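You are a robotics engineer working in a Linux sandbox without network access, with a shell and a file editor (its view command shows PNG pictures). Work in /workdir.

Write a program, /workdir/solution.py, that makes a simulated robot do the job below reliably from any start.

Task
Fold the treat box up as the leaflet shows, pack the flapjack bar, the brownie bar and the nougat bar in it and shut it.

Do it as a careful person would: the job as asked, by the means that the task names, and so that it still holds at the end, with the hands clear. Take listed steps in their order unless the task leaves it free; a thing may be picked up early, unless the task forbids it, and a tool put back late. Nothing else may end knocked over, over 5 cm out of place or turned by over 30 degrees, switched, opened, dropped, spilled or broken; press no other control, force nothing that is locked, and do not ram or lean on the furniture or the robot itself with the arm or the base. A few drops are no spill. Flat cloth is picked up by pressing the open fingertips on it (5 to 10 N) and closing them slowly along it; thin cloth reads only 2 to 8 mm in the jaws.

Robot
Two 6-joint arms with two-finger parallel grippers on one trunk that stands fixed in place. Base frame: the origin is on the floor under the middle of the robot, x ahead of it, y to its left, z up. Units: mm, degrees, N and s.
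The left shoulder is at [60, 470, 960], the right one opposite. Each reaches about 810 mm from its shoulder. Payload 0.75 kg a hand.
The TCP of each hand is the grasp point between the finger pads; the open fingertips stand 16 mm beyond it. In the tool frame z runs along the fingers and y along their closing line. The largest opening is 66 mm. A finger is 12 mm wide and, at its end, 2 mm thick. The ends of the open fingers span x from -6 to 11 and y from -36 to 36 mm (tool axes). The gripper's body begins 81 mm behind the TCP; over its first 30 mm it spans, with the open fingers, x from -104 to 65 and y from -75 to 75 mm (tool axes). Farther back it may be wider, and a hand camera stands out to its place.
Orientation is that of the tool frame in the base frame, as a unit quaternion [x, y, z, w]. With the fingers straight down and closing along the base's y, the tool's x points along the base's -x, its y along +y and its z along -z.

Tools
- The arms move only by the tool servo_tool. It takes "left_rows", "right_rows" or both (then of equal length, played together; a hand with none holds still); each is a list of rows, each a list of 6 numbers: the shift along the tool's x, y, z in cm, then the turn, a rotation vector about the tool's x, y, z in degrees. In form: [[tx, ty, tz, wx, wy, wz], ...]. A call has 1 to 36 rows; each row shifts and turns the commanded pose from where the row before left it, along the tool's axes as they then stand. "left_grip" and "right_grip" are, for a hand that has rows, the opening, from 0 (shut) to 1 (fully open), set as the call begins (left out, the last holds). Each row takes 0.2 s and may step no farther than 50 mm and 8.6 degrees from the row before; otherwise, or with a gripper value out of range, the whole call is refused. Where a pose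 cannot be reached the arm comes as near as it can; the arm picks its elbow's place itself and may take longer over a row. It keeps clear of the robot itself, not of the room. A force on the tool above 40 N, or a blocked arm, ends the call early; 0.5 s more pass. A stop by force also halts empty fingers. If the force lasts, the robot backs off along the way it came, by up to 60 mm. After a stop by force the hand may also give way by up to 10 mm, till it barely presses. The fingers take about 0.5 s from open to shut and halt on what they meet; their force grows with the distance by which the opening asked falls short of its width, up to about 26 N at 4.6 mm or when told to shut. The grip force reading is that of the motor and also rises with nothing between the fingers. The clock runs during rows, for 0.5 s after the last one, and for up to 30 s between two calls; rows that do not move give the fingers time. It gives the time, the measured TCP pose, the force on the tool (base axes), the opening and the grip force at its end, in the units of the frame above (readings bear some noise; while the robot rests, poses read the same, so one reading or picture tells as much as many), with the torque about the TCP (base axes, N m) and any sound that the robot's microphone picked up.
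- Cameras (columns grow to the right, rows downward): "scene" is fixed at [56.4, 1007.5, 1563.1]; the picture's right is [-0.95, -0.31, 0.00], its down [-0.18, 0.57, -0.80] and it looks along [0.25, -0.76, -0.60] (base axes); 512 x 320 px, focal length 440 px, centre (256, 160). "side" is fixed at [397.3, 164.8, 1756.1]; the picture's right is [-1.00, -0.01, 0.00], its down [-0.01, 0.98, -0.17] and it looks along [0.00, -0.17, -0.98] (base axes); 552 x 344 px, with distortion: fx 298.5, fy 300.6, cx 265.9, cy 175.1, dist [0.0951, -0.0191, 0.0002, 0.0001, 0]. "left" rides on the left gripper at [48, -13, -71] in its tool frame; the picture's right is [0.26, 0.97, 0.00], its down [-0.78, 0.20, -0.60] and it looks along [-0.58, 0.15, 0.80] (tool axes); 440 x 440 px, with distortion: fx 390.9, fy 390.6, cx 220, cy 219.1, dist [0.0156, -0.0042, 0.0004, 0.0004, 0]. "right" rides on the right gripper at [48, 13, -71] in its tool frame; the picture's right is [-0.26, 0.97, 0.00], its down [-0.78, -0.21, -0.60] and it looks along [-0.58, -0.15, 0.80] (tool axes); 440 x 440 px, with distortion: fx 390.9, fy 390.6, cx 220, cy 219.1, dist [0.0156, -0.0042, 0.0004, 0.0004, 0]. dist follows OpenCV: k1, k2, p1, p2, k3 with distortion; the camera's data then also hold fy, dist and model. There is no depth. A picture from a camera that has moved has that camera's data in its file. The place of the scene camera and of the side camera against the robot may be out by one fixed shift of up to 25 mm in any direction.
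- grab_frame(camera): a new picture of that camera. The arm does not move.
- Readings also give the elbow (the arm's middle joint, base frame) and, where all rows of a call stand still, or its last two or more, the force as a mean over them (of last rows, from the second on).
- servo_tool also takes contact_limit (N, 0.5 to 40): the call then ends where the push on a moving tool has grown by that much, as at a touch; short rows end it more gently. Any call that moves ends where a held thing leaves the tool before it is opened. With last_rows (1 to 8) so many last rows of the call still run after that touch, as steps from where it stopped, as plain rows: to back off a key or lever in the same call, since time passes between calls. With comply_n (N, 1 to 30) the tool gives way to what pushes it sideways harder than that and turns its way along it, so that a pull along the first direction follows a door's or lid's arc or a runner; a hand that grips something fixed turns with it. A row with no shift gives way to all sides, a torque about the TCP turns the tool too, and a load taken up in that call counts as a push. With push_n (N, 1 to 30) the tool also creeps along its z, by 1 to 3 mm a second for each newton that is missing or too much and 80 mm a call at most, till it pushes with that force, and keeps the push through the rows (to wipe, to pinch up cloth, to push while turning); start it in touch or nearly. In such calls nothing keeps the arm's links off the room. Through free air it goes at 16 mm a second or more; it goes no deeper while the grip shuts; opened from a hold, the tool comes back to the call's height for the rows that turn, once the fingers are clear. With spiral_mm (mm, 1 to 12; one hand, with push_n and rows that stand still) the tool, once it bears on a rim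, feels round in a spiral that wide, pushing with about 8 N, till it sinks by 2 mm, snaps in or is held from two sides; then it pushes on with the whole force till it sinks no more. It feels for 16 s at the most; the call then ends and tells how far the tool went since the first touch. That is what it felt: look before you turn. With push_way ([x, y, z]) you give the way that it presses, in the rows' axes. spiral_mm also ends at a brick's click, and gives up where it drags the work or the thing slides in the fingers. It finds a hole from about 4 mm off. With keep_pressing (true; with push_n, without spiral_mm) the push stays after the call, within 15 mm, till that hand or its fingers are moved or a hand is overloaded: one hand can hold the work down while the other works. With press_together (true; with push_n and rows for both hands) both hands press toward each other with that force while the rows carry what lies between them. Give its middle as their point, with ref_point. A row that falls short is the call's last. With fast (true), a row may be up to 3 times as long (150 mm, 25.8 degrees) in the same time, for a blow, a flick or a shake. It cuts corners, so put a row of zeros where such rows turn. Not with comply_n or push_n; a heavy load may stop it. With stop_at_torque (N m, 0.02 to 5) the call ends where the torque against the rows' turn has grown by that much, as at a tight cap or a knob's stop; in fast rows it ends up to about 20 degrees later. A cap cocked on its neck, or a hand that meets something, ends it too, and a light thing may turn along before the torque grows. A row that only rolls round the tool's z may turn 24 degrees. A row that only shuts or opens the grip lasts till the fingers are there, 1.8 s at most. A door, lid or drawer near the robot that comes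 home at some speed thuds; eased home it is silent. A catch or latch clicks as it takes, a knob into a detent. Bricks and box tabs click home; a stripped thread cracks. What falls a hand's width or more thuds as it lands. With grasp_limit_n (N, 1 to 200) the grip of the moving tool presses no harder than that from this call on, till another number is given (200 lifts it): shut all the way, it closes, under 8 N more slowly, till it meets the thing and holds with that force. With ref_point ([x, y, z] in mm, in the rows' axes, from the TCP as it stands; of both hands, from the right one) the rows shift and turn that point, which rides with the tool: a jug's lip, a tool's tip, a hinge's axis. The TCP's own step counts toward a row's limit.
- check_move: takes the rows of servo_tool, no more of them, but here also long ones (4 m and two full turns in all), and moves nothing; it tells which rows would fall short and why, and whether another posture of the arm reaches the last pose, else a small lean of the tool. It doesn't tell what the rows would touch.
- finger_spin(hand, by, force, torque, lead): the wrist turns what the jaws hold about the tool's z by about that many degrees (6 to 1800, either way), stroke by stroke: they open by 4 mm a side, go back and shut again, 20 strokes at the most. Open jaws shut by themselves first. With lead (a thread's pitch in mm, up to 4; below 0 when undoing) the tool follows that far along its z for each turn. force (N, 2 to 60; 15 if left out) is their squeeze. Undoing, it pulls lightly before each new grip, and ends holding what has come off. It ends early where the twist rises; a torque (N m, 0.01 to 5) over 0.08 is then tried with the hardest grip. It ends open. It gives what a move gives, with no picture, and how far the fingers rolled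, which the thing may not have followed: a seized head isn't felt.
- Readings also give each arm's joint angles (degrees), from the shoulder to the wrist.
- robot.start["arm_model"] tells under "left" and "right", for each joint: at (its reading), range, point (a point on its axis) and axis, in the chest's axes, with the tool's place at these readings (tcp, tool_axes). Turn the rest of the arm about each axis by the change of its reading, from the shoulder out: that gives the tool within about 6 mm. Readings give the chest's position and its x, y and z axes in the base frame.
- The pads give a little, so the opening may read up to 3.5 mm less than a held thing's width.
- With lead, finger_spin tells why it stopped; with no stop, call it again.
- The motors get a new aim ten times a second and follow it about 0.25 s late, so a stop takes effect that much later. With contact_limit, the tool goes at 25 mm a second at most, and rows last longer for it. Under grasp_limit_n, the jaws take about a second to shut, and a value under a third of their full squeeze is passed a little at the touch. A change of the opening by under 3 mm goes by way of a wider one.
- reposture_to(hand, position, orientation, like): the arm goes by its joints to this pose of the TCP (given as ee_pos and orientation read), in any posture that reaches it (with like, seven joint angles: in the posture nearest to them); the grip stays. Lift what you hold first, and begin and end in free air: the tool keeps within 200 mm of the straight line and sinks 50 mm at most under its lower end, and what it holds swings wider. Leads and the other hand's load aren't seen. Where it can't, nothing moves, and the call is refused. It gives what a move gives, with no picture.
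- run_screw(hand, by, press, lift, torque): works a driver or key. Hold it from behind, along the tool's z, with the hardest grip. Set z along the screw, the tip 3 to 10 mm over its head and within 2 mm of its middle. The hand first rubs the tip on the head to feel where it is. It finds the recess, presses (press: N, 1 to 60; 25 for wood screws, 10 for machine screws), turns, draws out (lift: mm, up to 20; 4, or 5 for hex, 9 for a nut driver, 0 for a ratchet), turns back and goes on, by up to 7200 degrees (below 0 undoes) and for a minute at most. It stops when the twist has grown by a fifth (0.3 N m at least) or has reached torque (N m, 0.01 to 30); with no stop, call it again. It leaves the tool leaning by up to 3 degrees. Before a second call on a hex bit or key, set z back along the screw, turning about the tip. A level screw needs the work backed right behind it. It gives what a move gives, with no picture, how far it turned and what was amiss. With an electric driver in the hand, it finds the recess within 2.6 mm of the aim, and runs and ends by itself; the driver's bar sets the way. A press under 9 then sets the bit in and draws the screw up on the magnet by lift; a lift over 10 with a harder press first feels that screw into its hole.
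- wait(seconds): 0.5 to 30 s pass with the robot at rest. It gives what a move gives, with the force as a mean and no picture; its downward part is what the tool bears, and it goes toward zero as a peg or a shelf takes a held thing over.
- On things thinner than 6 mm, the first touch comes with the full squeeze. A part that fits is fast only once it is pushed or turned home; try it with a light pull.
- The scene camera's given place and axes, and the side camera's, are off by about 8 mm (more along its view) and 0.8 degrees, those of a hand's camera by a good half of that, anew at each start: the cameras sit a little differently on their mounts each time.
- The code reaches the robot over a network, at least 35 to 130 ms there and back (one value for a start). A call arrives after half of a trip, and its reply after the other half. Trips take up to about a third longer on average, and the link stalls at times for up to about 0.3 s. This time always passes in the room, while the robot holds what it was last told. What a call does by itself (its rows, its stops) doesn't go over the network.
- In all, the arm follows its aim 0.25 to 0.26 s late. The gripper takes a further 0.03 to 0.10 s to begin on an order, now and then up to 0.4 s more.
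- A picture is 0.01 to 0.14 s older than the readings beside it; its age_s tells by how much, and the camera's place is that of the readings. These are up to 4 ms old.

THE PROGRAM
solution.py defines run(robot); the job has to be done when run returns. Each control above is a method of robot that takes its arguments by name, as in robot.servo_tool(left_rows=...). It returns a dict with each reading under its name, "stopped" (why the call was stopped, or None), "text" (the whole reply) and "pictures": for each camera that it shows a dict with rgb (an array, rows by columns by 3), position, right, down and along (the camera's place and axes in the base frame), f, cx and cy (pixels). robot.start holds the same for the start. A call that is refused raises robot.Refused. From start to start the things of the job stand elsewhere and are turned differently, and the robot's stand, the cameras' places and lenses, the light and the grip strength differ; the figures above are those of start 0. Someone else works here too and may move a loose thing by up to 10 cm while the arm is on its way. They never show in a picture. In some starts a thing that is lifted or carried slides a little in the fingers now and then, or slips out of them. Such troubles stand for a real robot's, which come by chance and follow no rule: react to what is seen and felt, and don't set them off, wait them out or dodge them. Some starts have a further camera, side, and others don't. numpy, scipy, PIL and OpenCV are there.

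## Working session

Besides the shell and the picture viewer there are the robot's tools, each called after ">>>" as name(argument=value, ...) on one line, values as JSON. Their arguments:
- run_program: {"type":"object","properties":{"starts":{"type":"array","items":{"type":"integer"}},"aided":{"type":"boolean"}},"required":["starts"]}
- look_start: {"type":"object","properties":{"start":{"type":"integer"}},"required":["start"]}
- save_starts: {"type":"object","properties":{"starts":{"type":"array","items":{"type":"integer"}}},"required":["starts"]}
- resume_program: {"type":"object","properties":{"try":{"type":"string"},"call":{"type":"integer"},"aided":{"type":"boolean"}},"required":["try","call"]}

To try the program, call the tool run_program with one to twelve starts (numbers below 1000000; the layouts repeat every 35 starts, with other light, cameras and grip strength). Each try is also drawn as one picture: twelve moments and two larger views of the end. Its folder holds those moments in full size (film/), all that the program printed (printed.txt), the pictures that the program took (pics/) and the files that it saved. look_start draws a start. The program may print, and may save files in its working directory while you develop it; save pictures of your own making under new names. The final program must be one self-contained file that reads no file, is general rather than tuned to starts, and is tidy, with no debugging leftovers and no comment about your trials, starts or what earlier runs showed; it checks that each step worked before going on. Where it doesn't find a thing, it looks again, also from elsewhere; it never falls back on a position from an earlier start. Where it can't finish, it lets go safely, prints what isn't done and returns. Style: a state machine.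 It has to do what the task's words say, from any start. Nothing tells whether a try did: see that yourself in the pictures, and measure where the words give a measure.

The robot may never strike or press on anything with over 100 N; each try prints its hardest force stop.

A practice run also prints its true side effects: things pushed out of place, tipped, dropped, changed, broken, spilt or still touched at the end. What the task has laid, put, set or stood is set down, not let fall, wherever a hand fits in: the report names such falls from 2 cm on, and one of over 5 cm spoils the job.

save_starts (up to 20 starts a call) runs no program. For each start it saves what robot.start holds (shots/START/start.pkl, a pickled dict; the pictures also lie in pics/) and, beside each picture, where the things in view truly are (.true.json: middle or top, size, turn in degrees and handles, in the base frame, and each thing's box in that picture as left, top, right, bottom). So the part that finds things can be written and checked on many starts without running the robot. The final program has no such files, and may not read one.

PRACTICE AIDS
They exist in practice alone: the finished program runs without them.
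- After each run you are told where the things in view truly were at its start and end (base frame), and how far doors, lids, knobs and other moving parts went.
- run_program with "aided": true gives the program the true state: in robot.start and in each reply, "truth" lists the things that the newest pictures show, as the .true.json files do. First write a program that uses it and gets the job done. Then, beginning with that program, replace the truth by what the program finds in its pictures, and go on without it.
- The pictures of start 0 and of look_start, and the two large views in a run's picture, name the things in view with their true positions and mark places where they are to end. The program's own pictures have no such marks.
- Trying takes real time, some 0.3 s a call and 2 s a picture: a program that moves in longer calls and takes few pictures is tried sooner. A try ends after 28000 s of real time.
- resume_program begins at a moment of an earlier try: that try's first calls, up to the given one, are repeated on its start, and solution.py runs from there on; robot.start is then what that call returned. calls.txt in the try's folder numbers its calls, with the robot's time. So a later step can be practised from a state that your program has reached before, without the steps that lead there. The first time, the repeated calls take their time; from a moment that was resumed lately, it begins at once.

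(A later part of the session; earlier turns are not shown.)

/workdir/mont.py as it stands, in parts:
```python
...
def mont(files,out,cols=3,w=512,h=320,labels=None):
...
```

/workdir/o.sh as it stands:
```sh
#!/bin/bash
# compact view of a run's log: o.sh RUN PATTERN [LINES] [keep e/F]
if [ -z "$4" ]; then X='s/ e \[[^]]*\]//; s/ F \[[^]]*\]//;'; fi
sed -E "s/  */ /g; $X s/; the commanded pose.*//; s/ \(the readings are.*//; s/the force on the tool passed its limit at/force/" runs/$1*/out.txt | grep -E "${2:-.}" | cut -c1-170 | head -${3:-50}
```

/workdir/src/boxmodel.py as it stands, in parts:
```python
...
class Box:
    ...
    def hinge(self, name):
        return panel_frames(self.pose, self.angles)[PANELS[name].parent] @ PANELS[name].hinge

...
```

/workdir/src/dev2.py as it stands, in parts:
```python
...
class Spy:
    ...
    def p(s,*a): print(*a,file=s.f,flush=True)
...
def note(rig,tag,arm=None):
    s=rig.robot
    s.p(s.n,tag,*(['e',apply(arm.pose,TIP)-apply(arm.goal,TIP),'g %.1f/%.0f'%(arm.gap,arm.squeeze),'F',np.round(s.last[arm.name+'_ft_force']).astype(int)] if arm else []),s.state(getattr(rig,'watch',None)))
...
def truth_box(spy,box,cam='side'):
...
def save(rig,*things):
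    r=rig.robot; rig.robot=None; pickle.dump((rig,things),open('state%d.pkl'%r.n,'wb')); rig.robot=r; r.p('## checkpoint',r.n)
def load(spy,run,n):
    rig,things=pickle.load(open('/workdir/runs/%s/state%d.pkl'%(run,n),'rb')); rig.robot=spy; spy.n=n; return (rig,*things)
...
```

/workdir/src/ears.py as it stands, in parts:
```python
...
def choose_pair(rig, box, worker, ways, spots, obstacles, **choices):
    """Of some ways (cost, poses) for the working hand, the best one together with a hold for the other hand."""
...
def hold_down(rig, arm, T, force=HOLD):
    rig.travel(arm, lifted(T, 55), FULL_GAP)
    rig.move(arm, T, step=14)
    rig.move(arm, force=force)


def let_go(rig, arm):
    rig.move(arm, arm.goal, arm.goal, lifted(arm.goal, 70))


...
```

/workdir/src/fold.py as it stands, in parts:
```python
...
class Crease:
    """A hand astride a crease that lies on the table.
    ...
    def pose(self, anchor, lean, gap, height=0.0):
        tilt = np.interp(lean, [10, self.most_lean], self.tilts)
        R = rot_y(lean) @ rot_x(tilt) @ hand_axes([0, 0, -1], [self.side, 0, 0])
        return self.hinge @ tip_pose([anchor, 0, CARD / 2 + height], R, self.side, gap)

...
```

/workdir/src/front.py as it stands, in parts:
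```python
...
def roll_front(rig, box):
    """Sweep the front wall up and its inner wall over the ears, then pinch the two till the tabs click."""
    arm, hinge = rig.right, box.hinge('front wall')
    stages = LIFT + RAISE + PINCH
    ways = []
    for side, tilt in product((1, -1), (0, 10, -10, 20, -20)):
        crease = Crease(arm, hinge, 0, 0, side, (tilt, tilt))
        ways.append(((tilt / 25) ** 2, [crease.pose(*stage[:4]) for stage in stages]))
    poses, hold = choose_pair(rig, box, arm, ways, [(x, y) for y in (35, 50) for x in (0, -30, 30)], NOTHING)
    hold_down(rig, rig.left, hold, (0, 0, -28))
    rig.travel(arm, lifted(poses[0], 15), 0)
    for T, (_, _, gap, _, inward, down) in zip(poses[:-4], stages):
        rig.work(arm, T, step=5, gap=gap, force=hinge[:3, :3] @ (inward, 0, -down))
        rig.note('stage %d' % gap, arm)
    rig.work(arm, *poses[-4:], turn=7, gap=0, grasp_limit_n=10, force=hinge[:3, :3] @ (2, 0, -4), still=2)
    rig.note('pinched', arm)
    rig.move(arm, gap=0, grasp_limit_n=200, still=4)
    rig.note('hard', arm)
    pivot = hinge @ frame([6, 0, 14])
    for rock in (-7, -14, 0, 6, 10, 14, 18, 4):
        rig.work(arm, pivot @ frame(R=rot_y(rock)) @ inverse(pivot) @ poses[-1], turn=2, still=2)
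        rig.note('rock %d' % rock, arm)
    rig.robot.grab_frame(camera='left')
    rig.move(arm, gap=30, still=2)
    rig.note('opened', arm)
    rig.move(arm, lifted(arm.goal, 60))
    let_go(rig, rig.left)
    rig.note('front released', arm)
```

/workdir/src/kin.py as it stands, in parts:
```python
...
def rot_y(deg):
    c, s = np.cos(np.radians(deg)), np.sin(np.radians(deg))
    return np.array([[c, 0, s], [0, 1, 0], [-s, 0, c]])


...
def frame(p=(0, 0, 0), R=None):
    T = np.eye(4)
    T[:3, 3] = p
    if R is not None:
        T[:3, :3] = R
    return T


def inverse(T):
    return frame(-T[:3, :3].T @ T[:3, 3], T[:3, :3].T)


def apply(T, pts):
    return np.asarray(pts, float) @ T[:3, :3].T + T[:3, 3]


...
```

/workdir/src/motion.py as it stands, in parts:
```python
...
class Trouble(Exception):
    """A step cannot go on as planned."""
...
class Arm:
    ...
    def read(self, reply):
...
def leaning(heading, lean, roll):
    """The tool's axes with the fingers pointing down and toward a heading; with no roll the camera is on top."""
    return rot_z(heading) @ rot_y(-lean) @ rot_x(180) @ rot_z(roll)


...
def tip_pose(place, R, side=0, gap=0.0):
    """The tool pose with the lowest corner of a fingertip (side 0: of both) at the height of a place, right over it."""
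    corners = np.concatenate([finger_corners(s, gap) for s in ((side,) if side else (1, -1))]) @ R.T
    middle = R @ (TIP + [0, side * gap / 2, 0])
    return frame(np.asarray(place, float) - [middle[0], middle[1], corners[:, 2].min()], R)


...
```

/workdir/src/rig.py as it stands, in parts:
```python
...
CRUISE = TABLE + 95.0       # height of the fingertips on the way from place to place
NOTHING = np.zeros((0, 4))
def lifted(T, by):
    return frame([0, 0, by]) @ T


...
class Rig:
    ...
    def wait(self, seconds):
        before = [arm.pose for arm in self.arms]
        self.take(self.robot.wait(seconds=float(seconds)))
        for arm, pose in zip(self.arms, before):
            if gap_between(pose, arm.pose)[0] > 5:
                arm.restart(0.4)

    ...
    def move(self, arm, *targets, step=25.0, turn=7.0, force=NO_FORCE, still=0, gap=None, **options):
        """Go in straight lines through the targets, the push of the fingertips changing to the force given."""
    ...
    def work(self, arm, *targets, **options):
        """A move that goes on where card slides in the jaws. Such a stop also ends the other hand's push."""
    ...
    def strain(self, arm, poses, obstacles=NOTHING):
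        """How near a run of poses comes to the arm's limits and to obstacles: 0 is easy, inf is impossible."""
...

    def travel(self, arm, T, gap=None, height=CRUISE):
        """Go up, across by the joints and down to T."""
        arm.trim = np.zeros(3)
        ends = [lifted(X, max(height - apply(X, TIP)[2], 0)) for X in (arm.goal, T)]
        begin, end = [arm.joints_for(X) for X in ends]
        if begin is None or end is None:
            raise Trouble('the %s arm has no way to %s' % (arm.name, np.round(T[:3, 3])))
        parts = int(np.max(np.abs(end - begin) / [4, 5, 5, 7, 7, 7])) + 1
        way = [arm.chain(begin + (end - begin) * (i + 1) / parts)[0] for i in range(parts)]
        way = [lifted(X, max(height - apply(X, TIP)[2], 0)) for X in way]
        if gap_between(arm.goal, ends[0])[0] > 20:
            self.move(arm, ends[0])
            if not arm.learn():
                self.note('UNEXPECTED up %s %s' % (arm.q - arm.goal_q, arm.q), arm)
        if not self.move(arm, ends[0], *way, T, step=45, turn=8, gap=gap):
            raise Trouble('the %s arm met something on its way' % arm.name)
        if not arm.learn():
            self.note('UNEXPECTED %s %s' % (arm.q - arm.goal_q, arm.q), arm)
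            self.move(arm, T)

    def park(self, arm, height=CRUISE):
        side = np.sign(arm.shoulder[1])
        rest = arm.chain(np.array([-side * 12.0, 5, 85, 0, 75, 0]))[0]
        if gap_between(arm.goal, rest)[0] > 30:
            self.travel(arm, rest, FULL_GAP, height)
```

```bash
cd /workdir; sed -i 's/for rock in (-7, -14, 0, 6, 10, 14, 18, 4):/for rock in (-7, -14, 0, 5):/' src/front.py; cat > solution.py <<'EOF'
import sys; sys.path.insert(0,'/workdir/src')
from front import *
from dev2 import *
def run(robot):
    spy=Spy(robot); rig,box=load(spy,'040_start27',548)
    rig.watch=['front wall','wall top','inner wall','left side','right side','left front ear','right front ear']
    arm=rig.right; hinge=box.hinge('front wall')
    c=Crease(arm,hinge,0,0,-1,(0,0))
    T=c.pose(24,-45,0,43)
    rig.travel(arm,lifted(T,20),0); rig.note('over',arm)
    rig.move(arm,T,step=5); rig.note('on',arm)
    for f in (8,16,24):
        rig.move(arm,force=(0,0,-f),still=3); rig.note('press %d'%f,arm)
    spy.p(list(spy.last.keys())); spy.p(spy.last['text'][-300:])
    let_go(rig,arm); rig.note('off',arm)
    spy.grab_frame(camera='right')
    arm=rig.left
    rig.park(rig.right)
    rig.travel(arm,tip_pose(apply(box.pose,[0,10,60]),leaning(-90,55,0)),66)
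    spy.grab_frame(camera='left')
    for a in rig.arms: rig.park(a)
    truth_box(spy,box);save(rig,box)
EOF
```

```text
(no output)
```

>>> resume_program(try="040_start27", call=548, aided=true)

```text
start 27: the program crashed; ended at 1024 s after 0 calls; force stops 0; side effects: none; picture: runs/042_start27/film.png
truly, at the start (base frame, mm): treat box middle [447.0, 51.0, 741.0], turned 0.0 degrees; flapjack bar middle [320.0, -190.0, 750.0], turned -71.0 degrees; treat box inside top [447.0, 52.0, 743.0], turned 0.0 degrees; brownie bar middle [450.0, -221.0, 750.0], turned -124.0 degrees; nougat bar middle [565.0, -273.0, 749.0], turned -108.0 degrees; treat box left side middle [326.0, 51.0, 741.0], turned to 0.0 degrees (shut 90.0, open 0.0); treat box left front ear middle [325.0, -61.0, 741.0], turned to -0.0 degrees (shut 90.0, open 0.0); treat box front wall middle [446.0, -60.0, 741.0], turned to -0.0 degrees (shut 90.0, open 0.0); treat box wall top middle [446.0, -88.0, 741.0], turned to -0.0 degrees (shut 90.0, open 0.0); treat box left back ear middle [327.0, 161.0, 741.0], turned to 0.0 degrees (shut 90.0, open 0.0); treat box inner wall middle [446.0, -114.0, 741.0], turned to 0.0 degrees (shut 90.0, open 0.0); treat box back wall middle [447.0, 161.0, 741.0], turned to -0.0 degrees (shut 90.0, open 0.0); treat box right side middle [567.0, 50.0, 741.0], turned to 0.0 degrees (shut 90.0, open 0.0); treat box right front ear middle [566.0, -63.0, 741.0], turned to -0.0 degrees (shut 90.0, open 0.0); treat box left lid wing middle [337.0, 271.0, 741.0], turned to 0.0 degrees (shut 90.0, open 0.0); treat box right back ear middle [568.0, 160.0, 741.0], turned to 0.0 degrees (shut 90.0, open 0.0)
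truly, at the end (base frame, mm): treat box middle [424.0, 58.0, 741.0], turned 1.0 degrees; flapjack bar middle [317.0, -192.0, 750.0], turned -68.0 degrees; treat box inside top [424.0, 60.0, 743.0], turned 1.0 degrees; brownie bar middle [450.0, -221.0, 750.0], turned -124.0 degrees; nougat bar middle [565.0, -273.0, 749.0], turned -108.0 degrees; thumb screw middle [465.0, 465.0, 763.0], turned 90.0 degrees; thumb screw middle [525.0, 465.0, 763.0], turned 90.0 degrees; treat box lid flap middle [418.0, 354.0, 761.0], turned to 95.3 degrees (shut 90.0, open 0.0); treat box right lid wing middle [511.0, 279.0, 760.0], turned to 91.6 degrees (shut 90.0, open 0.0); treat box lid middle [420.0, 274.0, 742.0], turned to -0.1 degrees (shut 90.0, open 0.0); treat box left lid wing middle [328.0, 276.0, 760.0], turned to 91.0 degrees (shut 90.0, open 0.0); parts pad middle [465.0, 540.0, 750.0], turned -90.0 degrees; camera cover middle [493.0, 570.0, 755.0], turned -90.0 degrees; face plate middle [390.0, 570.0, 761.0], turned -90.0 degrees; treat box right back ear middle [491.0, 144.0, 765.0], turned to 87.6 degrees (shut 90.0, open 0.0); treat box back wall middle [422.0, 169.0, 742.0], turned to 0.1 degrees (shut 90.0, open 0.0)
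truly, parts that move: treat box left side turns from 90 (shut) to 0 (open) degrees: 0 at the start, 0 to 90.6 on the way, 88.7 at the end; treat box left front ear turns from 90 (shut) to 0 (open) degrees: -0 at the start, -0 to 96.8 on the way, 89.6 at the end; treat box front wall turns from 90 (shut) to 0 (open) degrees: -0 at the start, -0 to 90.5 on the way, 89.5 at the end; treat box wall top turns from 90 (shut) to 0 (open) degrees: -0 at the start, -0 to 98 on the way, 77.9 at the end; treat box left back ear turns from 90 (shut) to 0 (open) degrees: 0 at the start, 0 to 88.1 on the way, 88 at the end; treat box inner wall turns from 90 (shut) to 0 (open) degrees: 0 at the start, -0.1 to 102.9 on the way, 101.1 at the end; treat box back wall turns from 90 (shut) to 0 (open) degrees: -0 at the start, -0 to 0.2 on the way, 0.1 at the end; treat box right side turns from 90 (shut) to 0 (open) degrees: 0 at the start, 0 to 91.9 on the way, 90.6 at the end
Traceback (most recent call last):
  File "solution.py", line 10, in run
    rig.travel(arm,lifted(T,20),0); rig.note('over',arm)
    ~~~~~~~~~~^^^^^^^^^^^^^^^^^^^^
  File "/workdir/src/rig.py", line 129, in travel
    raise Trouble('the %s arm has no way to %s' % (arm.name, np.round(T[:3, 3])))
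motion.Trouble: the right arm has no way to [422. -16. 818.]
```

```bash
cd /workdir; ./o.sh 042 "." 70 1 ; grep -a "clock'" runs/042*/out.txt | cut -c1-700; ls runs/042*/pics
```

```text
612_side.json
612_side.png
```

```bash
cd /workdir; python3 - <<'EOF'
s=open('src/rig.py').read()
s=s.replace('''    def travel(self''','''    def easiest(self, arm, ways, obstacles=NOTHING):
        """Of some ways (cost, poses), the poses of the one that suits the arm best."""
        best, least = None, np.inf
        for cost, poses in sorted(ways, key=lambda way: way[0]):
            if cost >= least:
                break
            cost += self.strain(arm, [lifted(poses[0], max(CRUISE - poses[0][2, 3] + 15, 0)), *poses], obstacles)
            if cost < least:
                best, least = poses, cost
        if best is None:
            raise Trouble('the %s arm finds no posture for its move' % arm.name)
        return best

    def travel(self''')
open('src/rig.py','w').write(s)
s=open('solution.py').read()
s=s.replace("""    c=Crease(arm,hinge,0,0,-1,(0,0))
    T=c.pose(24,-45,0,43)
""","""    T,=rig.easiest(arm,[(abs(t)/30,[Crease(arm,hinge,0,0,sd,(t,t)).pose(24,-45,0,43)]) for sd in (1,-1) for t in (0,15,-15)])
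""").replace("rig.travel(arm,tip_pose(apply(box.pose,[0,10,60]),leaning(-90,55,0)),66)","rig.travel(arm,*rig.easiest(arm,[(0,[tip_pose(apply(box.pose,[0,0,70]),leaning(h,60,0))]) for h in (-80,-65)]),66)")
open('solution.py','w').write(s)
EOF
```

```text
(no output)
```

>>> resume_program(try="040_start27", call=548, aided=true)

```text
start 27: the program ran to its end; ended at 1054 s after 12 calls; force stops 0; side effects: none; picture: runs/043_start27/film.png
truly, at the start (base frame, mm): treat box middle [447.0, 51.0, 741.0], turned 0.0 degrees; flapjack bar middle [320.0, -190.0, 750.0], turned -71.0 degrees; treat box inside top [447.0, 52.0, 743.0], turned 0.0 degrees; brownie bar middle [450.0, -221.0, 750.0], turned -124.0 degrees; nougat bar middle [565.0, -273.0, 749.0], turned -108.0 degrees; treat box left side middle [326.0, 51.0, 741.0], turned to 0.0 degrees (shut 90.0, open 0.0); treat box left front ear middle [325.0, -61.0, 741.0], turned to -0.0 degrees (shut 90.0, open 0.0); treat box front wall middle [446.0, -60.0, 741.0], turned to -0.0 degrees (shut 90.0, open 0.0); treat box wall top middle [446.0, -88.0, 741.0], turned to -0.0 degrees (shut 90.0, open 0.0); treat box left back ear middle [327.0, 161.0, 741.0], turned to 0.0 degrees (shut 90.0, open 0.0); treat box inner wall middle [446.0, -114.0, 741.0], turned to 0.0 degrees (shut 90.0, open 0.0); treat box back wall middle [447.0, 161.0, 741.0], turned to -0.0 degrees (shut 90.0, open 0.0); treat box right side middle [567.0, 50.0, 741.0], turned to 0.0 degrees (shut 90.0, open 0.0); treat box right front ear middle [566.0, -63.0, 741.0], turned to -0.0 degrees (shut 90.0, open 0.0); treat box left lid wing middle [337.0, 271.0, 741.0], turned to 0.0 degrees (shut 90.0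, open 0.0); treat box right back ear middle [568.0, 160.0, 741.0], turned to 0.0 degrees (shut 90.0, open 0.0)
truly, at the end (base frame, mm): treat box middle [421.0, 54.0, 742.0], turned 1.0 degrees; flapjack bar middle [317.0, -192.0, 750.0], turned -68.0 degrees; treat box inside top [421.0, 56.0, 743.0], turned 1.0 degrees; brownie bar middle [450.0, -221.0, 750.0], turned -124.0 degrees; nougat bar middle [565.0, -273.0, 749.0], turned -108.0 degrees; thumb screw middle [465.0, 465.0, 763.0], turned 90.0 degrees; thumb screw middle [525.0, 465.0, 763.0], turned 90.0 degrees; treat box lid flap middle [416.0, 350.0, 761.0], turned to 95.3 degrees (shut 90.0, open 0.0); treat box right lid wing middle [509.0, 275.0, 760.0], turned to 91.6 degrees (shut 90.0, open 0.0); treat box lid middle [418.0, 271.0, 741.0], turned to 0.1 degrees (shut 90.0, open 0.0); parts pad middle [465.0, 540.0, 750.0], turned -90.0 degrees; treat box left lid wing middle [326.0, 272.0, 760.0], turned to 91.0 degrees (shut 90.0, open 0.0); camera cover middle [493.0, 570.0, 755.0], turned -90.0 degrees; face plate middle [390.0, 570.0, 761.0], turned -90.0 degrees; treat box right back ear middle [489.0, 140.0, 765.0], turned to 87.6 degrees (shut 90.0, open 0.0); treat box back wall middle [419.0, 165.0, 742.0], turned to -0.1 degrees (shut 90.0, open 0.0)
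truly, parts that move: treat box left side turns from 90 (shut) to 0 (open) degrees: 0 at the start, 0 to 88.9 on the way, 88.9 at the end; treat box left front ear turns from 90 (shut) to 0 (open) degrees: -0 at the start, -0 to 89.6 on the way, 89.6 at the end; treat box front wall turns from 90 (shut) to 0 (open) degrees: -0 at the start, -0 to 89.5 on the way, 89.4 at the end; treat box wall top turns from 90 (shut) to 0 (open) degrees: -0 at the start, -0 to 85.4 on the way, 85.4 at the end; treat box left back ear turns from 90 (shut) to 0 (open) degrees: 0 at the start, 0 to 88 on the way, 88 at the end; treat box inner wall turns from 90 (shut) to 0 (open) degrees: 0 at the start, 0 to 101.1 on the way, 93.7 at the end; treat box back wall turns from 90 (shut) to 0 (open) degrees: -0 at the start, -0.6 to 0.1 on the way, -0.1 at the end; treat box right side turns from 90 (shut) to 0 (open) degrees: 0 at the start, 0 to 90.6 on the way, 90.6 at the end
```

```bash
cd /workdir; ./o.sh 043 "." 70 1 ; grep -a "clock'" runs/043*/out.txt | cut -c1-700; ls runs/043*/pics
```

```text
549 over e [-0.1 3.1 -1.3] g 0.0/24 F [2 1 2] [424, 58] 1 L=89 R=91 F=90 T=78 I=101
550 on e [-0.4 3.1 -0.8] g 0.0/24 F [-3 -1 3] [424, 58] 1 L=89 R=91 F=90 T=78 I=101
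 !! 551 ['heard: click, click']
551 press 8 e [ 0. 3. -2.5] g 0.0/24 F [-2 0 8] [424, 58] 1 L=89 R=91 F=90 T=80 I=98
552 press 16 e [-0. 2.7 -2.7] g 0.0/23 F [-3 -1 12] [424, 58] 1 L=89 R=91 F=90 T=81 I=98
553 press 24 e [ 0.1 2.9 -3.4] g 0.0/23 F [ 1 2 18] [424, 58] 1 L=89 R=91 F=89 T=85 I=94
['stopped', 'text', 'clock', 'left_ee_pos', 'left_orientation', 'left_ft_force', 'left_mean force', 'left_wrist_torque', 'left_finger_gap', 'left_grip_force', 'left_joint
les: [41.2, 45.7, 0.0, 84.0, 62.7, 36.4, -11.4]
right_elbow: [253.1, -301.0, 1126.9]
right joints allow a turn about the tool's z of: [180.0, -160.0]
chest position: [-0.1, -0.0, 959.8]
chest axes: [[1.0, 0.0, 0.0002], [0.0, 1.0, -0.0001], [-0.0002, 0.0001, 1.0]]
stops so far: 2, the hardest at 41 N
554 off e [-1.6 2.2 -0.5] g 0.0/24 F [-1 0 -4] [421, 54] 1 L=89 R=91 F=89 T=85 I=94
## checkpoint 560
['stopped', 'text', 'clock', 'left_ee_pos', 'left_orientation', 'left_ft_force', 'left_mean force', 'left_wrist_torque', 'left_finger_gap', 'left_grip_force', 'left_joint angles', 'left_elbow', 'right_ee_pos', 'right_orientation', 'right_ft_force', 'right_mean force', 'right_wrist_torque', 'right_finger_gap', 'right_grip_force', 'right_joint angles', 'right_elbow', "right joints allow a turn about the tool's z of", 'chest position', 'chest axes', 'stops so far', 'truth', 'pictures']
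613_side.json
613_side.png
620_right.json
620_right.png
623_left.json
623_left.png
625_side.json
625_side.png
```

```bash
cd /workdir; python3 -c "
from mont import mont
mont(['runs/043_start27/pics/620_right.png','runs/043_start27/pics/623_left.png','runs/043_start27/pics/625_side.png'],'tmp/a.png',3,440,440,None)
" 2>&1 | tail -3; cat mont.py
```

```text
import sys,cv2,numpy as np
def mont(files,out,cols=3,w=512,h=320,labels=None):
    ims=[]
    for i,f in enumerate(files):
        im=cv2.imread(f) if isinstance(f,str) else f
        if im is None: im=np.zeros((h,w,3),np.uint8)
        s=min(w/im.shape[1],h/im.shape[0])
        im=cv2.resize(im,None,fx=s,fy=s,interpolation=cv2.INTER_AREA if s<1 else cv2.INTER_CUBIC)
        c=np.zeros((h,w,3),np.uint8); c[:min(h,im.shape[0]),:min(w,im.shape[1])]=im[:h,:w]
        lab=labels[i] if labels else (f[-30:] if isinstance(f,str) else '')
        cv2.putText(c,lab,(3,14),0,0.45,(0,255,255),1)
        ims.append(c)
    while len(ims)%cols: ims.append(np.zeros((h,w,3),np.uint8))
    cv2.imwrite(out,np.vstack([np.hstack(ims[i:i+cols]) for i in range(0,len(ims),cols)]))
if __name__=='__main__':
    mont(sys.argv[5:],sys.argv[1],int(sys.argv[2]),int(sys.argv[3]),int(sys.argv[4]))
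```

View /workdir/tmp/a.png

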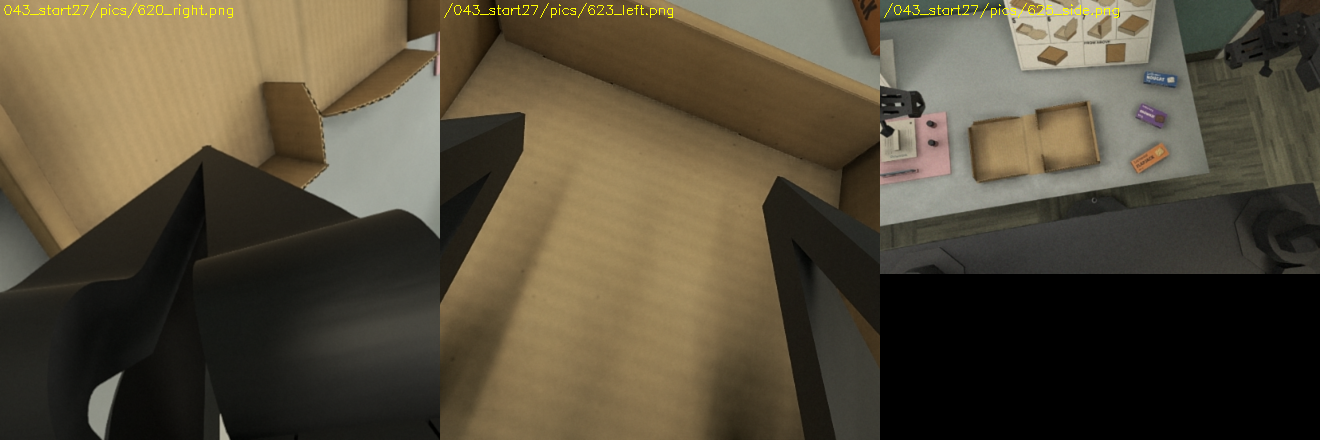

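```bash
cd /workdir; cat >> src/front.py <<'EOF'


def bear_on_front(rig, box, force, along=0.0):
    """Press on top of the front wall with the underside of the right hand's shut fingers."""
    arm, hinge = rig.right, box.hinge('front wall')
    T, = rig.easiest(arm, [(abs(tilt) / 30, [Crease(arm, hinge, 0, along, side, (tilt, tilt)).pose(24, -45, 0, 42)])
                           for side in (1, -1) for tilt in (0, 15, -15)])
    rig.travel(arm, lifted(T, 20), 0)
    rig.move(arm, T, step=5)
    rig.move(arm, force=(0, 0, -force), still=3)
EOF
cat > src/lid.py <<'EOF'
from front import *

# ---------------------------------------------------------------- the back wall and the lid

def raise_back(rig, box, top=62.0):
    """Lift the lid by its flap so that the back wall's crease sets."""
    arm, hinge = rig.left, box.hinge('back wall')
    flap = box.hinge('lid flap') @ frame(R=rot_y(box.angles['lid flap'] - 90))
    turns = [hinge @ frame(R=rot_y(a)) @ inverse(hinge) for a in np.linspace(0, top - box.angles['back wall'], 10)]
    ways = []
    for side, tilt in product((1, -1), (0, 15, -15, 30, -30)):
        crease = Crease(arm, flap, 0, 0, side, (tilt, tilt))
        ways.append(((tilt / 40) ** 2, [turn @ crease.pose(0, -1.2 * i, 0, 14) for i, turn in enumerate(turns)]))
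    poses, hold = choose_pair(rig, box, arm, ways, [(0, -10), (-20, -10), (0, -25)], NOTHING)
    hold_down(rig, rig.right, hold, (0, 0, -15))
    rig.travel(arm, poses[0] @ frame([0, 0, -35]), 36)
    rig.move(arm, poses[0], step=10)
    rig.move(arm, gap=0, still=3)
    rig.note('flap held', arm)
    if rig.work(arm, *poses, step=15):
        rig.wait(SET_TIME)
        rig.note('raised', arm)
        rig.work(arm, *poses[:4:-1], step=15)
    rig.move(arm, gap=FULL_GAP, still=2)
    rig.move(arm, arm.goal @ frame([0, 0, -50]))
    let_go(rig, rig.right)
    rig.note('back released', arm)


def on_lid(wall, bend, along):
    """Distance inward from the back crease, and height, of a point on the lid's outer face."""
    turns = np.radians([wall, wall + bend, wall + bend - 90])
    lengths = np.array([48.1, along, CARD / 2])
    return -lengths @ np.cos(turns), lengths @ np.sin(turns) - CARD / 2


def shut_lid(rig, box):
    arm, hinge = rig.left, box.hinge('back wall')
    inward, height = on_lid(box.angles['back wall'], box.angles['lid'], 163)
    stages = [(inward - 25, -60, 0, height - 22), (inward + 10, -60, 0, height - 22)]
    for wall, bend, along, lean in ((46, 3, 138, -60), (55, 6, 135, -60), (60, 9, 95, -60), (68, 14, 55, -55), (85, 25, 55, -45),
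                                    (90, 45, 55, -35), (90, 60, 55, -28), (90, 72, 55, -25), (90, 80, 55, -25), (90, 90, 55, -25)):
        inward, height = on_lid(wall, bend, along)
        stages.append((inward, lean, 0, height))
    poses = rig.easiest(arm, [((tilt / 30) ** 2, [Crease(arm, hinge, 0, 0, side, (tilt, tilt)).pose(*stage) for stage in stages])
                              for side in (1, -1) for tilt in (0, 15, -15)])
    bear_on_front(rig, box, 22)
    rig.travel(arm, poses[0], 0, TABLE + 190)
    for i, T in enumerate(poses[1:]):
        if i == 8:
            rig.move(rig.right, frame(-40 * hinge[:3, 0] * -1 + [0, 0, 8]) @ lifted(rig.right.goal, 4), step=10)
            rig.move(rig.right, frame(-11 * hinge[:3, 0]) @ lifted(rig.right.goal, -28), step=10)
        rig.move(arm, T, step=10)
        rig.note('lid %d' % i, arm)
    rig.move(arm, force=(0, 0, -8), still=2)
    rig.wait(SET_TIME)
    rig.note('pressed', arm)
    rig.robot.grab_frame(camera='scene')
    rig.move(arm, force=(0, 0, -18), still=2)
    rig.wait(20)
    rig.note('pressed', arm)
    let_go(rig, arm)
    rig.note('lid released', arm)
EOF
cat > solution.py <<'EOF'
import sys; sys.path.insert(0,'/workdir/src')
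from lid import *
from dev2 import *
def run(robot):
    spy=Spy(robot); rig,box=load(spy,'043_start27',560)
    rig.watch=['back wall','lid','lid flap','left lid wing','right lid wing','left back ear','right back ear']
    raise_back(rig,box)
    rig.park(rig.right); truth_box(spy,box);save(rig,box)
    shut_lid(rig,box)
    rig.move(rig.right,lifted(rig.right.goal,40))
    for a in rig.arms: rig.park(a,TABLE+200)
    truth_box(spy,box);save(rig,box)
EOF
```

```text
(no output)
```

>>> resume_program(try="043_start27", call=560, aided=true)

```text
start 27: the program ran to its end; ended at 1165 s after 43 calls; force stops 0; side effects: none; picture: runs/044_start27/film.png
truly, at the start (base frame, mm): treat box middle [447.0, 51.0, 741.0], turned 0.0 degrees; flapjack bar middle [320.0, -190.0, 750.0], turned -71.0 degrees; treat box inside top [447.0, 52.0, 743.0], turned 0.0 degrees; brownie bar middle [450.0, -221.0, 750.0], turned -124.0 degrees; nougat bar middle [565.0, -273.0, 749.0], turned -108.0 degrees; treat box left side middle [326.0, 51.0, 741.0], turned to 0.0 degrees (shut 90.0, open 0.0); treat box left front ear middle [325.0, -61.0, 741.0], turned to -0.0 degrees (shut 90.0, open 0.0); treat box front wall middle [446.0, -60.0, 741.0], turned to -0.0 degrees (shut 90.0, open 0.0); treat box wall top middle [446.0, -88.0, 741.0], turned to -0.0 degrees (shut 90.0, open 0.0); treat box left back ear middle [327.0, 161.0, 741.0], turned to 0.0 degrees (shut 90.0, open 0.0); treat box inner wall middle [446.0, -114.0, 741.0], turned to 0.0 degrees (shut 90.0, open 0.0); treat box back wall middle [447.0, 161.0, 741.0], turned to -0.0 degrees (shut 90.0, open 0.0); treat box right side middle [567.0, 50.0, 741.0], turned to 0.0 degrees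 (shut 90.0, open 0.0); treat box right front ear middle [566.0, -63.0, 741.0], turned to -0.0 degrees (shut 90.0, open 0.0); treat box left lid wing middle [337.0, 271.0, 741.0], turned to 0.0 degrees (shut 90.0, open 0.0); treat box right back ear middle [568.0, 160.0, 741.0], turned to 0.0 degrees (shut 90.0, open 0.0)
truly, at the end (base frame, mm): treat box middle [423.0, 25.0, 741.0], turned -1.0 degrees; flapjack bar middle [317.0, -192.0, 750.0], turned -68.0 degrees; treat box inside top [423.0, 27.0, 743.0], turned -1.0 degrees; brownie bar middle [450.0, -221.0, 750.0], turned -124.0 degrees; nougat bar middle [565.0, -273.0, 749.0], turned -108.0 degrees; thumb screw middle [465.0, 465.0, 763.0], turned 90.0 degrees; thumb screw middle [525.0, 465.0, 763.0], turned 90.0 degrees; treat box lid flap middle [424.0, 81.0, 930.0], turned to 95.8 degrees (shut 90.0, open 0.0); treat box lid middle [424.0, 120.0, 859.0], turned to 52.3 degrees (shut 90.0, open 0.0); treat box right lid wing middle [516.0, 100.0, 857.0], turned to 91.5 degrees (shut 90.0, open 0.0); parts pad middle [465.0, 540.0, 750.0], turned -90.0 degrees; camera cover middle [493.0, 570.0, 755.0], turned -90.0 degrees; treat box left lid wing middle [332.0, 103.0, 857.0], turned to 90.9 degrees (shut 90.0, open 0.0); face plate middle [390.0, 570.0, 761.0], turned -90.0 degrees; treat box back wall middle [424.0, 126.0, 761.0], turned to 52.4 degrees (shut 90.0, open 0.0); treat box right back ear middle [493.0, 108.0, 765.0], turned to 87.9 degrees (shut 90.0, open 0.0)
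truly, parts that move: treat box left side turns from 90 (shut) to 0 (open) degrees: 0 at the start, 0 to 89.7 on the way, 89.7 at the end; treat box left front ear turns from 90 (shut) to 0 (open) degrees: -0 at the start, -0 to -0 on the way, -0 at the end; treat box front wall turns from 90 (shut) to 0 (open) degrees: -0 at the start, -0 to 90.6 on the way, 89.4 at the end; treat box wall top turns from 90 (shut) to 0 (open) degrees: -0 at the start, -0 to 94 on the way, 94 at the end; treat box left back ear turns from 90 (shut) to 0 (open) degrees: 0 at the start, 0 to 103.9 on the way, 88.2 at the end; treat box inner wall turns from 90 (shut) to 0 (open) degrees: 0 at the start, 0 to 101.1 on the way, 85.1 at the end; treat box back wall turns from 90 (shut) to 0 (open) degrees: -0 at the start, -0.6 to 91.1 on the way, 52.4 at the end; treat box right side turns from 90 (shut) to 0 (open) degrees: 0 at the start, 0 to 90.6 on the way, 90.6 at the end
```

```bash
cd /workdir; ./o.sh 044 "." 70 1
```

```text
566 flap held e [ 1.1 1. -1.3] g 2.0/30 F [-5 4 4] [421, 55] 1 LB=88 lid=-0 LW=91 RW=92 flap=96
568 raised e [ 0.9 5.3 -0.7] g 2.0/30 F [-6 9 2] [422, 55] 1 LB=88 B=50 lid=14 LW=91 RW=92 flap=83
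572 back released e [ 0.7 -0.3 -2.7] g 65.5/0 F [ 1 -1 -4] [422, 55] 1 LB=88 RB=88 B=16 lid=-2 LW=91 flap=89
## checkpoint 574
579 lid 0 e [ 0.5 -1. 0.4] g 0.0/22 F [ 5 2 -6] [422, 55] 1 lid=-2 LW=91 RW=92 flap=89
580 lid 1 e [ 0.1 -0.3 -0.9] g 0.0/22 F [-1 2 -5] [422, 55] 1 tilt1 LB=88 RB=88 lid=6 LW=91 RW=92 flap=89
581 lid 2 e [ 0.9 1.9 -0.6] g 0.0/22 F [-1 2 -5] [422, 55] 1 tilt1 LB=88 RB=88 lid=8 LW=91 RW=92 flap=89
582 lid 3 e [ 0.8 2.3 -2.7] g 0.0/21 F [-6 3 2] [422, 55] 1 tilt1 RB=88 B=58 lid=8 LW=91 RW=92 flap=89
583 lid 4 e [ 1.1 2.3 -3.5] g 0.0/21 F [-7 4 2] [422, 55] 1 tilt1 LB=88 RB=88 B=68 lid=8 LW=91 RW=92 flap=89
584 lid 5 e [ 2.7 4. -2.9] g 0.0/22 F [-7 6 1] [422, 55] 1 tilt1 LB=90 RB=90 B=90 lid=11 LW=91 RW=92 flap=89
585 lid 6 e [ 3.7 2.9 -2.5] g 0.0/22 F [-8 7 1] [422, 55] 1 tilt1 LB=90 RB=90 B=91 lid=44 LW=91 RW=92 flap=89
586 lid 7 e [ 4.9 4.1 -1.7] g 0.0/22 F [-7 8 1] [422, 55] 1 LB=90 RB=90 B=90 lid=59 LW=91 RW=92 flap=89
589 lid 8 e [ 2.4 -1.7 2.7] g 0.0/22 F [-7 6 4] [420, 38] 1 LB=90 RB=90 B=90 lid=61 LW=91 RW=92 flap=89
590 lid 9 e [ 2.7 -2.2 4.9] g 0.0/22 F [-4 6 10] [420, 38] 1 LB=90 RB=90 B=91 lid=69 LW=91 RW=92 flap=97
591 lid 10 e [ 3.1 -1.2 14.4] g 0.0/22 F [-13 14 21] [420, 38] 1 LB=94 RB=94 B=91 lid=69 LW=91 RW=92 flap=97
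593 pressed e [ 5.3 -2.2 14.6] g 0.0/22 F [-8 11 24] [422, 38] 1 LB=103 RB=103 B=91 lid=68 LW=91 RW=92 flap=98
596 pressed e [0. 0. 0.] g 0.0/22 F [-2 4 20] [424, 37] 0 LB=90 RB=90 B=88 lid=86 LW=91 RW=92 flap=120
597 lid released e [ -9.6 6.4 -25.5] g 0.0/22 F [-2 2 -4] [423, 38] 0 LB=89 RB=89 B=75 lid=58 LW=91 RW=92 flap=96
599 UNEXPECTED up [-0.3 2. 0.9 0.1 0.5 0.7] [-39.6 28.5 77.5 -18.1 64.5 -28.2] e [ -7.5 2.7 -24.8] g 0.0/22 F [-1 1 -3] [423, 28] -1 RB=88 B=57 lid=56 LW=91 RW=92 flap=96
## checkpoint 603
```

```bash
cd /workdir && ls && ls runs | tail -8 && cat solution.py && cat src/lid.py && cat o.sh
```

```text
geo_avg.py
mont.py
mosaic.py
o.sh
pics
runs
shots
solution.py
src
start0
t1.py
t2.py
t3.py
t4.py
t5.py
t6.py
t7.py
t8.py
t9.py
tmp
037_start27
038_start27
039_start27
040_start27
041_start27
042_start27
043_start27
044_start27
import sys; sys.path.insert(0,'/workdir/src')
from lid import *
from dev2 import *
def run(robot):
    spy=Spy(robot); rig,box=load(spy,'043_start27',560)
    rig.watch=['back wall','lid','lid flap','left lid wing','right lid wing','left back ear','right back ear']
    raise_back(rig,box)
    rig.park(rig.right); truth_box(spy,box);save(rig,box)
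    shut_lid(rig,box)
    rig.move(rig.right,lifted(rig.right.goal,40))
    for a in rig.arms: rig.park(a,TABLE+200)
    truth_box(spy,box);save(rig,box)
from front import *

# ---------------------------------------------------------------- the back wall and the lid

def raise_back(rig, box, top=62.0):
    """Lift the lid by its flap so that the back wall's crease sets."""
    arm, hinge = rig.left, box.hinge('back wall')
    flap = box.hinge('lid flap') @ frame(R=rot_y(box.angles['lid flap'] - 90))
    turns = [hinge @ frame(R=rot_y(a)) @ inverse(hinge) for a in np.linspace(0, top - box.angles['back wall'], 10)]
    ways = []
    for side, tilt in product((1, -1), (0, 15, -15, 30, -30)):
        crease = Crease(arm, flap, 0, 0, side, (tilt, tilt))
        ways.append(((tilt / 40) ** 2, [turn @ crease.pose(0, -1.2 * i, 0, 14) for i, turn in enumerate(turns)]))
    poses, hold = choose_pair(rig, box, arm, ways, [(0, -10), (-20, -10), (0, -25)], NOTHING)
    hold_down(rig, rig.right, hold, (0, 0, -15))
    rig.travel(arm, poses[0] @ frame([0, 0, -35]), 36)
    rig.move(arm, poses[0], step=10)
    rig.move(arm, gap=0, still=3)
    rig.note('flap held', arm)
    if rig.work(arm, *poses, step=15):
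        rig.wait(SET_TIME)
        rig.note('raised', arm)
        rig.work(arm, *poses[:4:-1], step=15)
    rig.move(arm, gap=FULL_GAP, still=2)
    rig.move(arm, arm.goal @ frame([0, 0, -50]))
    let_go(rig, rig.right)
    rig.note('back released', arm)


def on_lid(wall, bend, along):
    """Distance inward from the back crease, and height, of a point on the lid's outer face."""
    turns = np.radians([wall, wall + bend, wall + bend - 90])
    lengths = np.array([48.1, along, CARD / 2])
    return -lengths @ np.cos(turns), lengths @ np.sin(turns) - CARD / 2


def shut_lid(rig, box):
    arm, hinge = rig.left, box.hinge('back wall')
    inward, height = on_lid(box.angles['back wall'], box.angles['lid'], 163)
    stages = [(inward - 25, -60, 0, height - 22), (inward + 10, -60, 0, height - 22)]
    for wall, bend, along, lean in ((46, 3, 138, -60), (55, 6, 135, -60), (60, 9, 95, -60), (68, 14, 55, -55), (85, 25, 55, -45),
                                    (90, 45, 55, -35), (90, 60, 55, -28), (90, 72, 55, -25), (90, 80, 55, -25), (90, 90, 55, -25)):
        inward, height = on_lid(wall, bend, along)
        stages.append((inward, lean, 0, height))
    poses = rig.easiest(arm, [((tilt / 30) ** 2, [Crease(arm, hinge, 0, 0, side, (tilt, tilt)).pose(*stage) for stage in stages])
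                              for side in (1, -1) for tilt in (0, 15, -15)])
    bear_on_front(rig, box, 22)
    rig.travel(arm, poses[0], 0, TABLE + 190)
    for i, T in enumerate(poses[1:]):
        if i == 8:
            rig.move(rig.right, frame(-40 * hinge[:3, 0] * -1 + [0, 0, 8]) @ lifted(rig.right.goal, 4), step=10)
            rig.move(rig.right, frame(-11 * hinge[:3, 0]) @ lifted(rig.right.goal, -28), step=10)
        rig.move(arm, T, step=10)
        rig.note('lid %d' % i, arm)
    rig.move(arm, force=(0, 0, -8), still=2)
    rig.wait(SET_TIME)
    rig.note('pressed', arm)
    rig.robot.grab_frame(camera='scene')
    rig.move(arm, force=(0, 0, -18), still=2)
    rig.wait(20)
    rig.note('pressed', arm)
    let_go(rig, arm)
    rig.note('lid released', arm)
#!/bin/bash
# compact view of a run's log: o.sh RUN PATTERN [LINES] [keep e/F]
if [ -z "$4" ]; then X='s/ e \[[^]]*\]//; s/ F \[[^]]*\]//;'; fi
sed -E "s/  */ /g; $X s/; the commanded pose.*//; s/ \(the readings are.*//; s/the force on the tool passed its limit at/force/" runs/$1*/out.txt | grep -E "${2:-.}" | cut -c1-170 | head -${3:-50}
```

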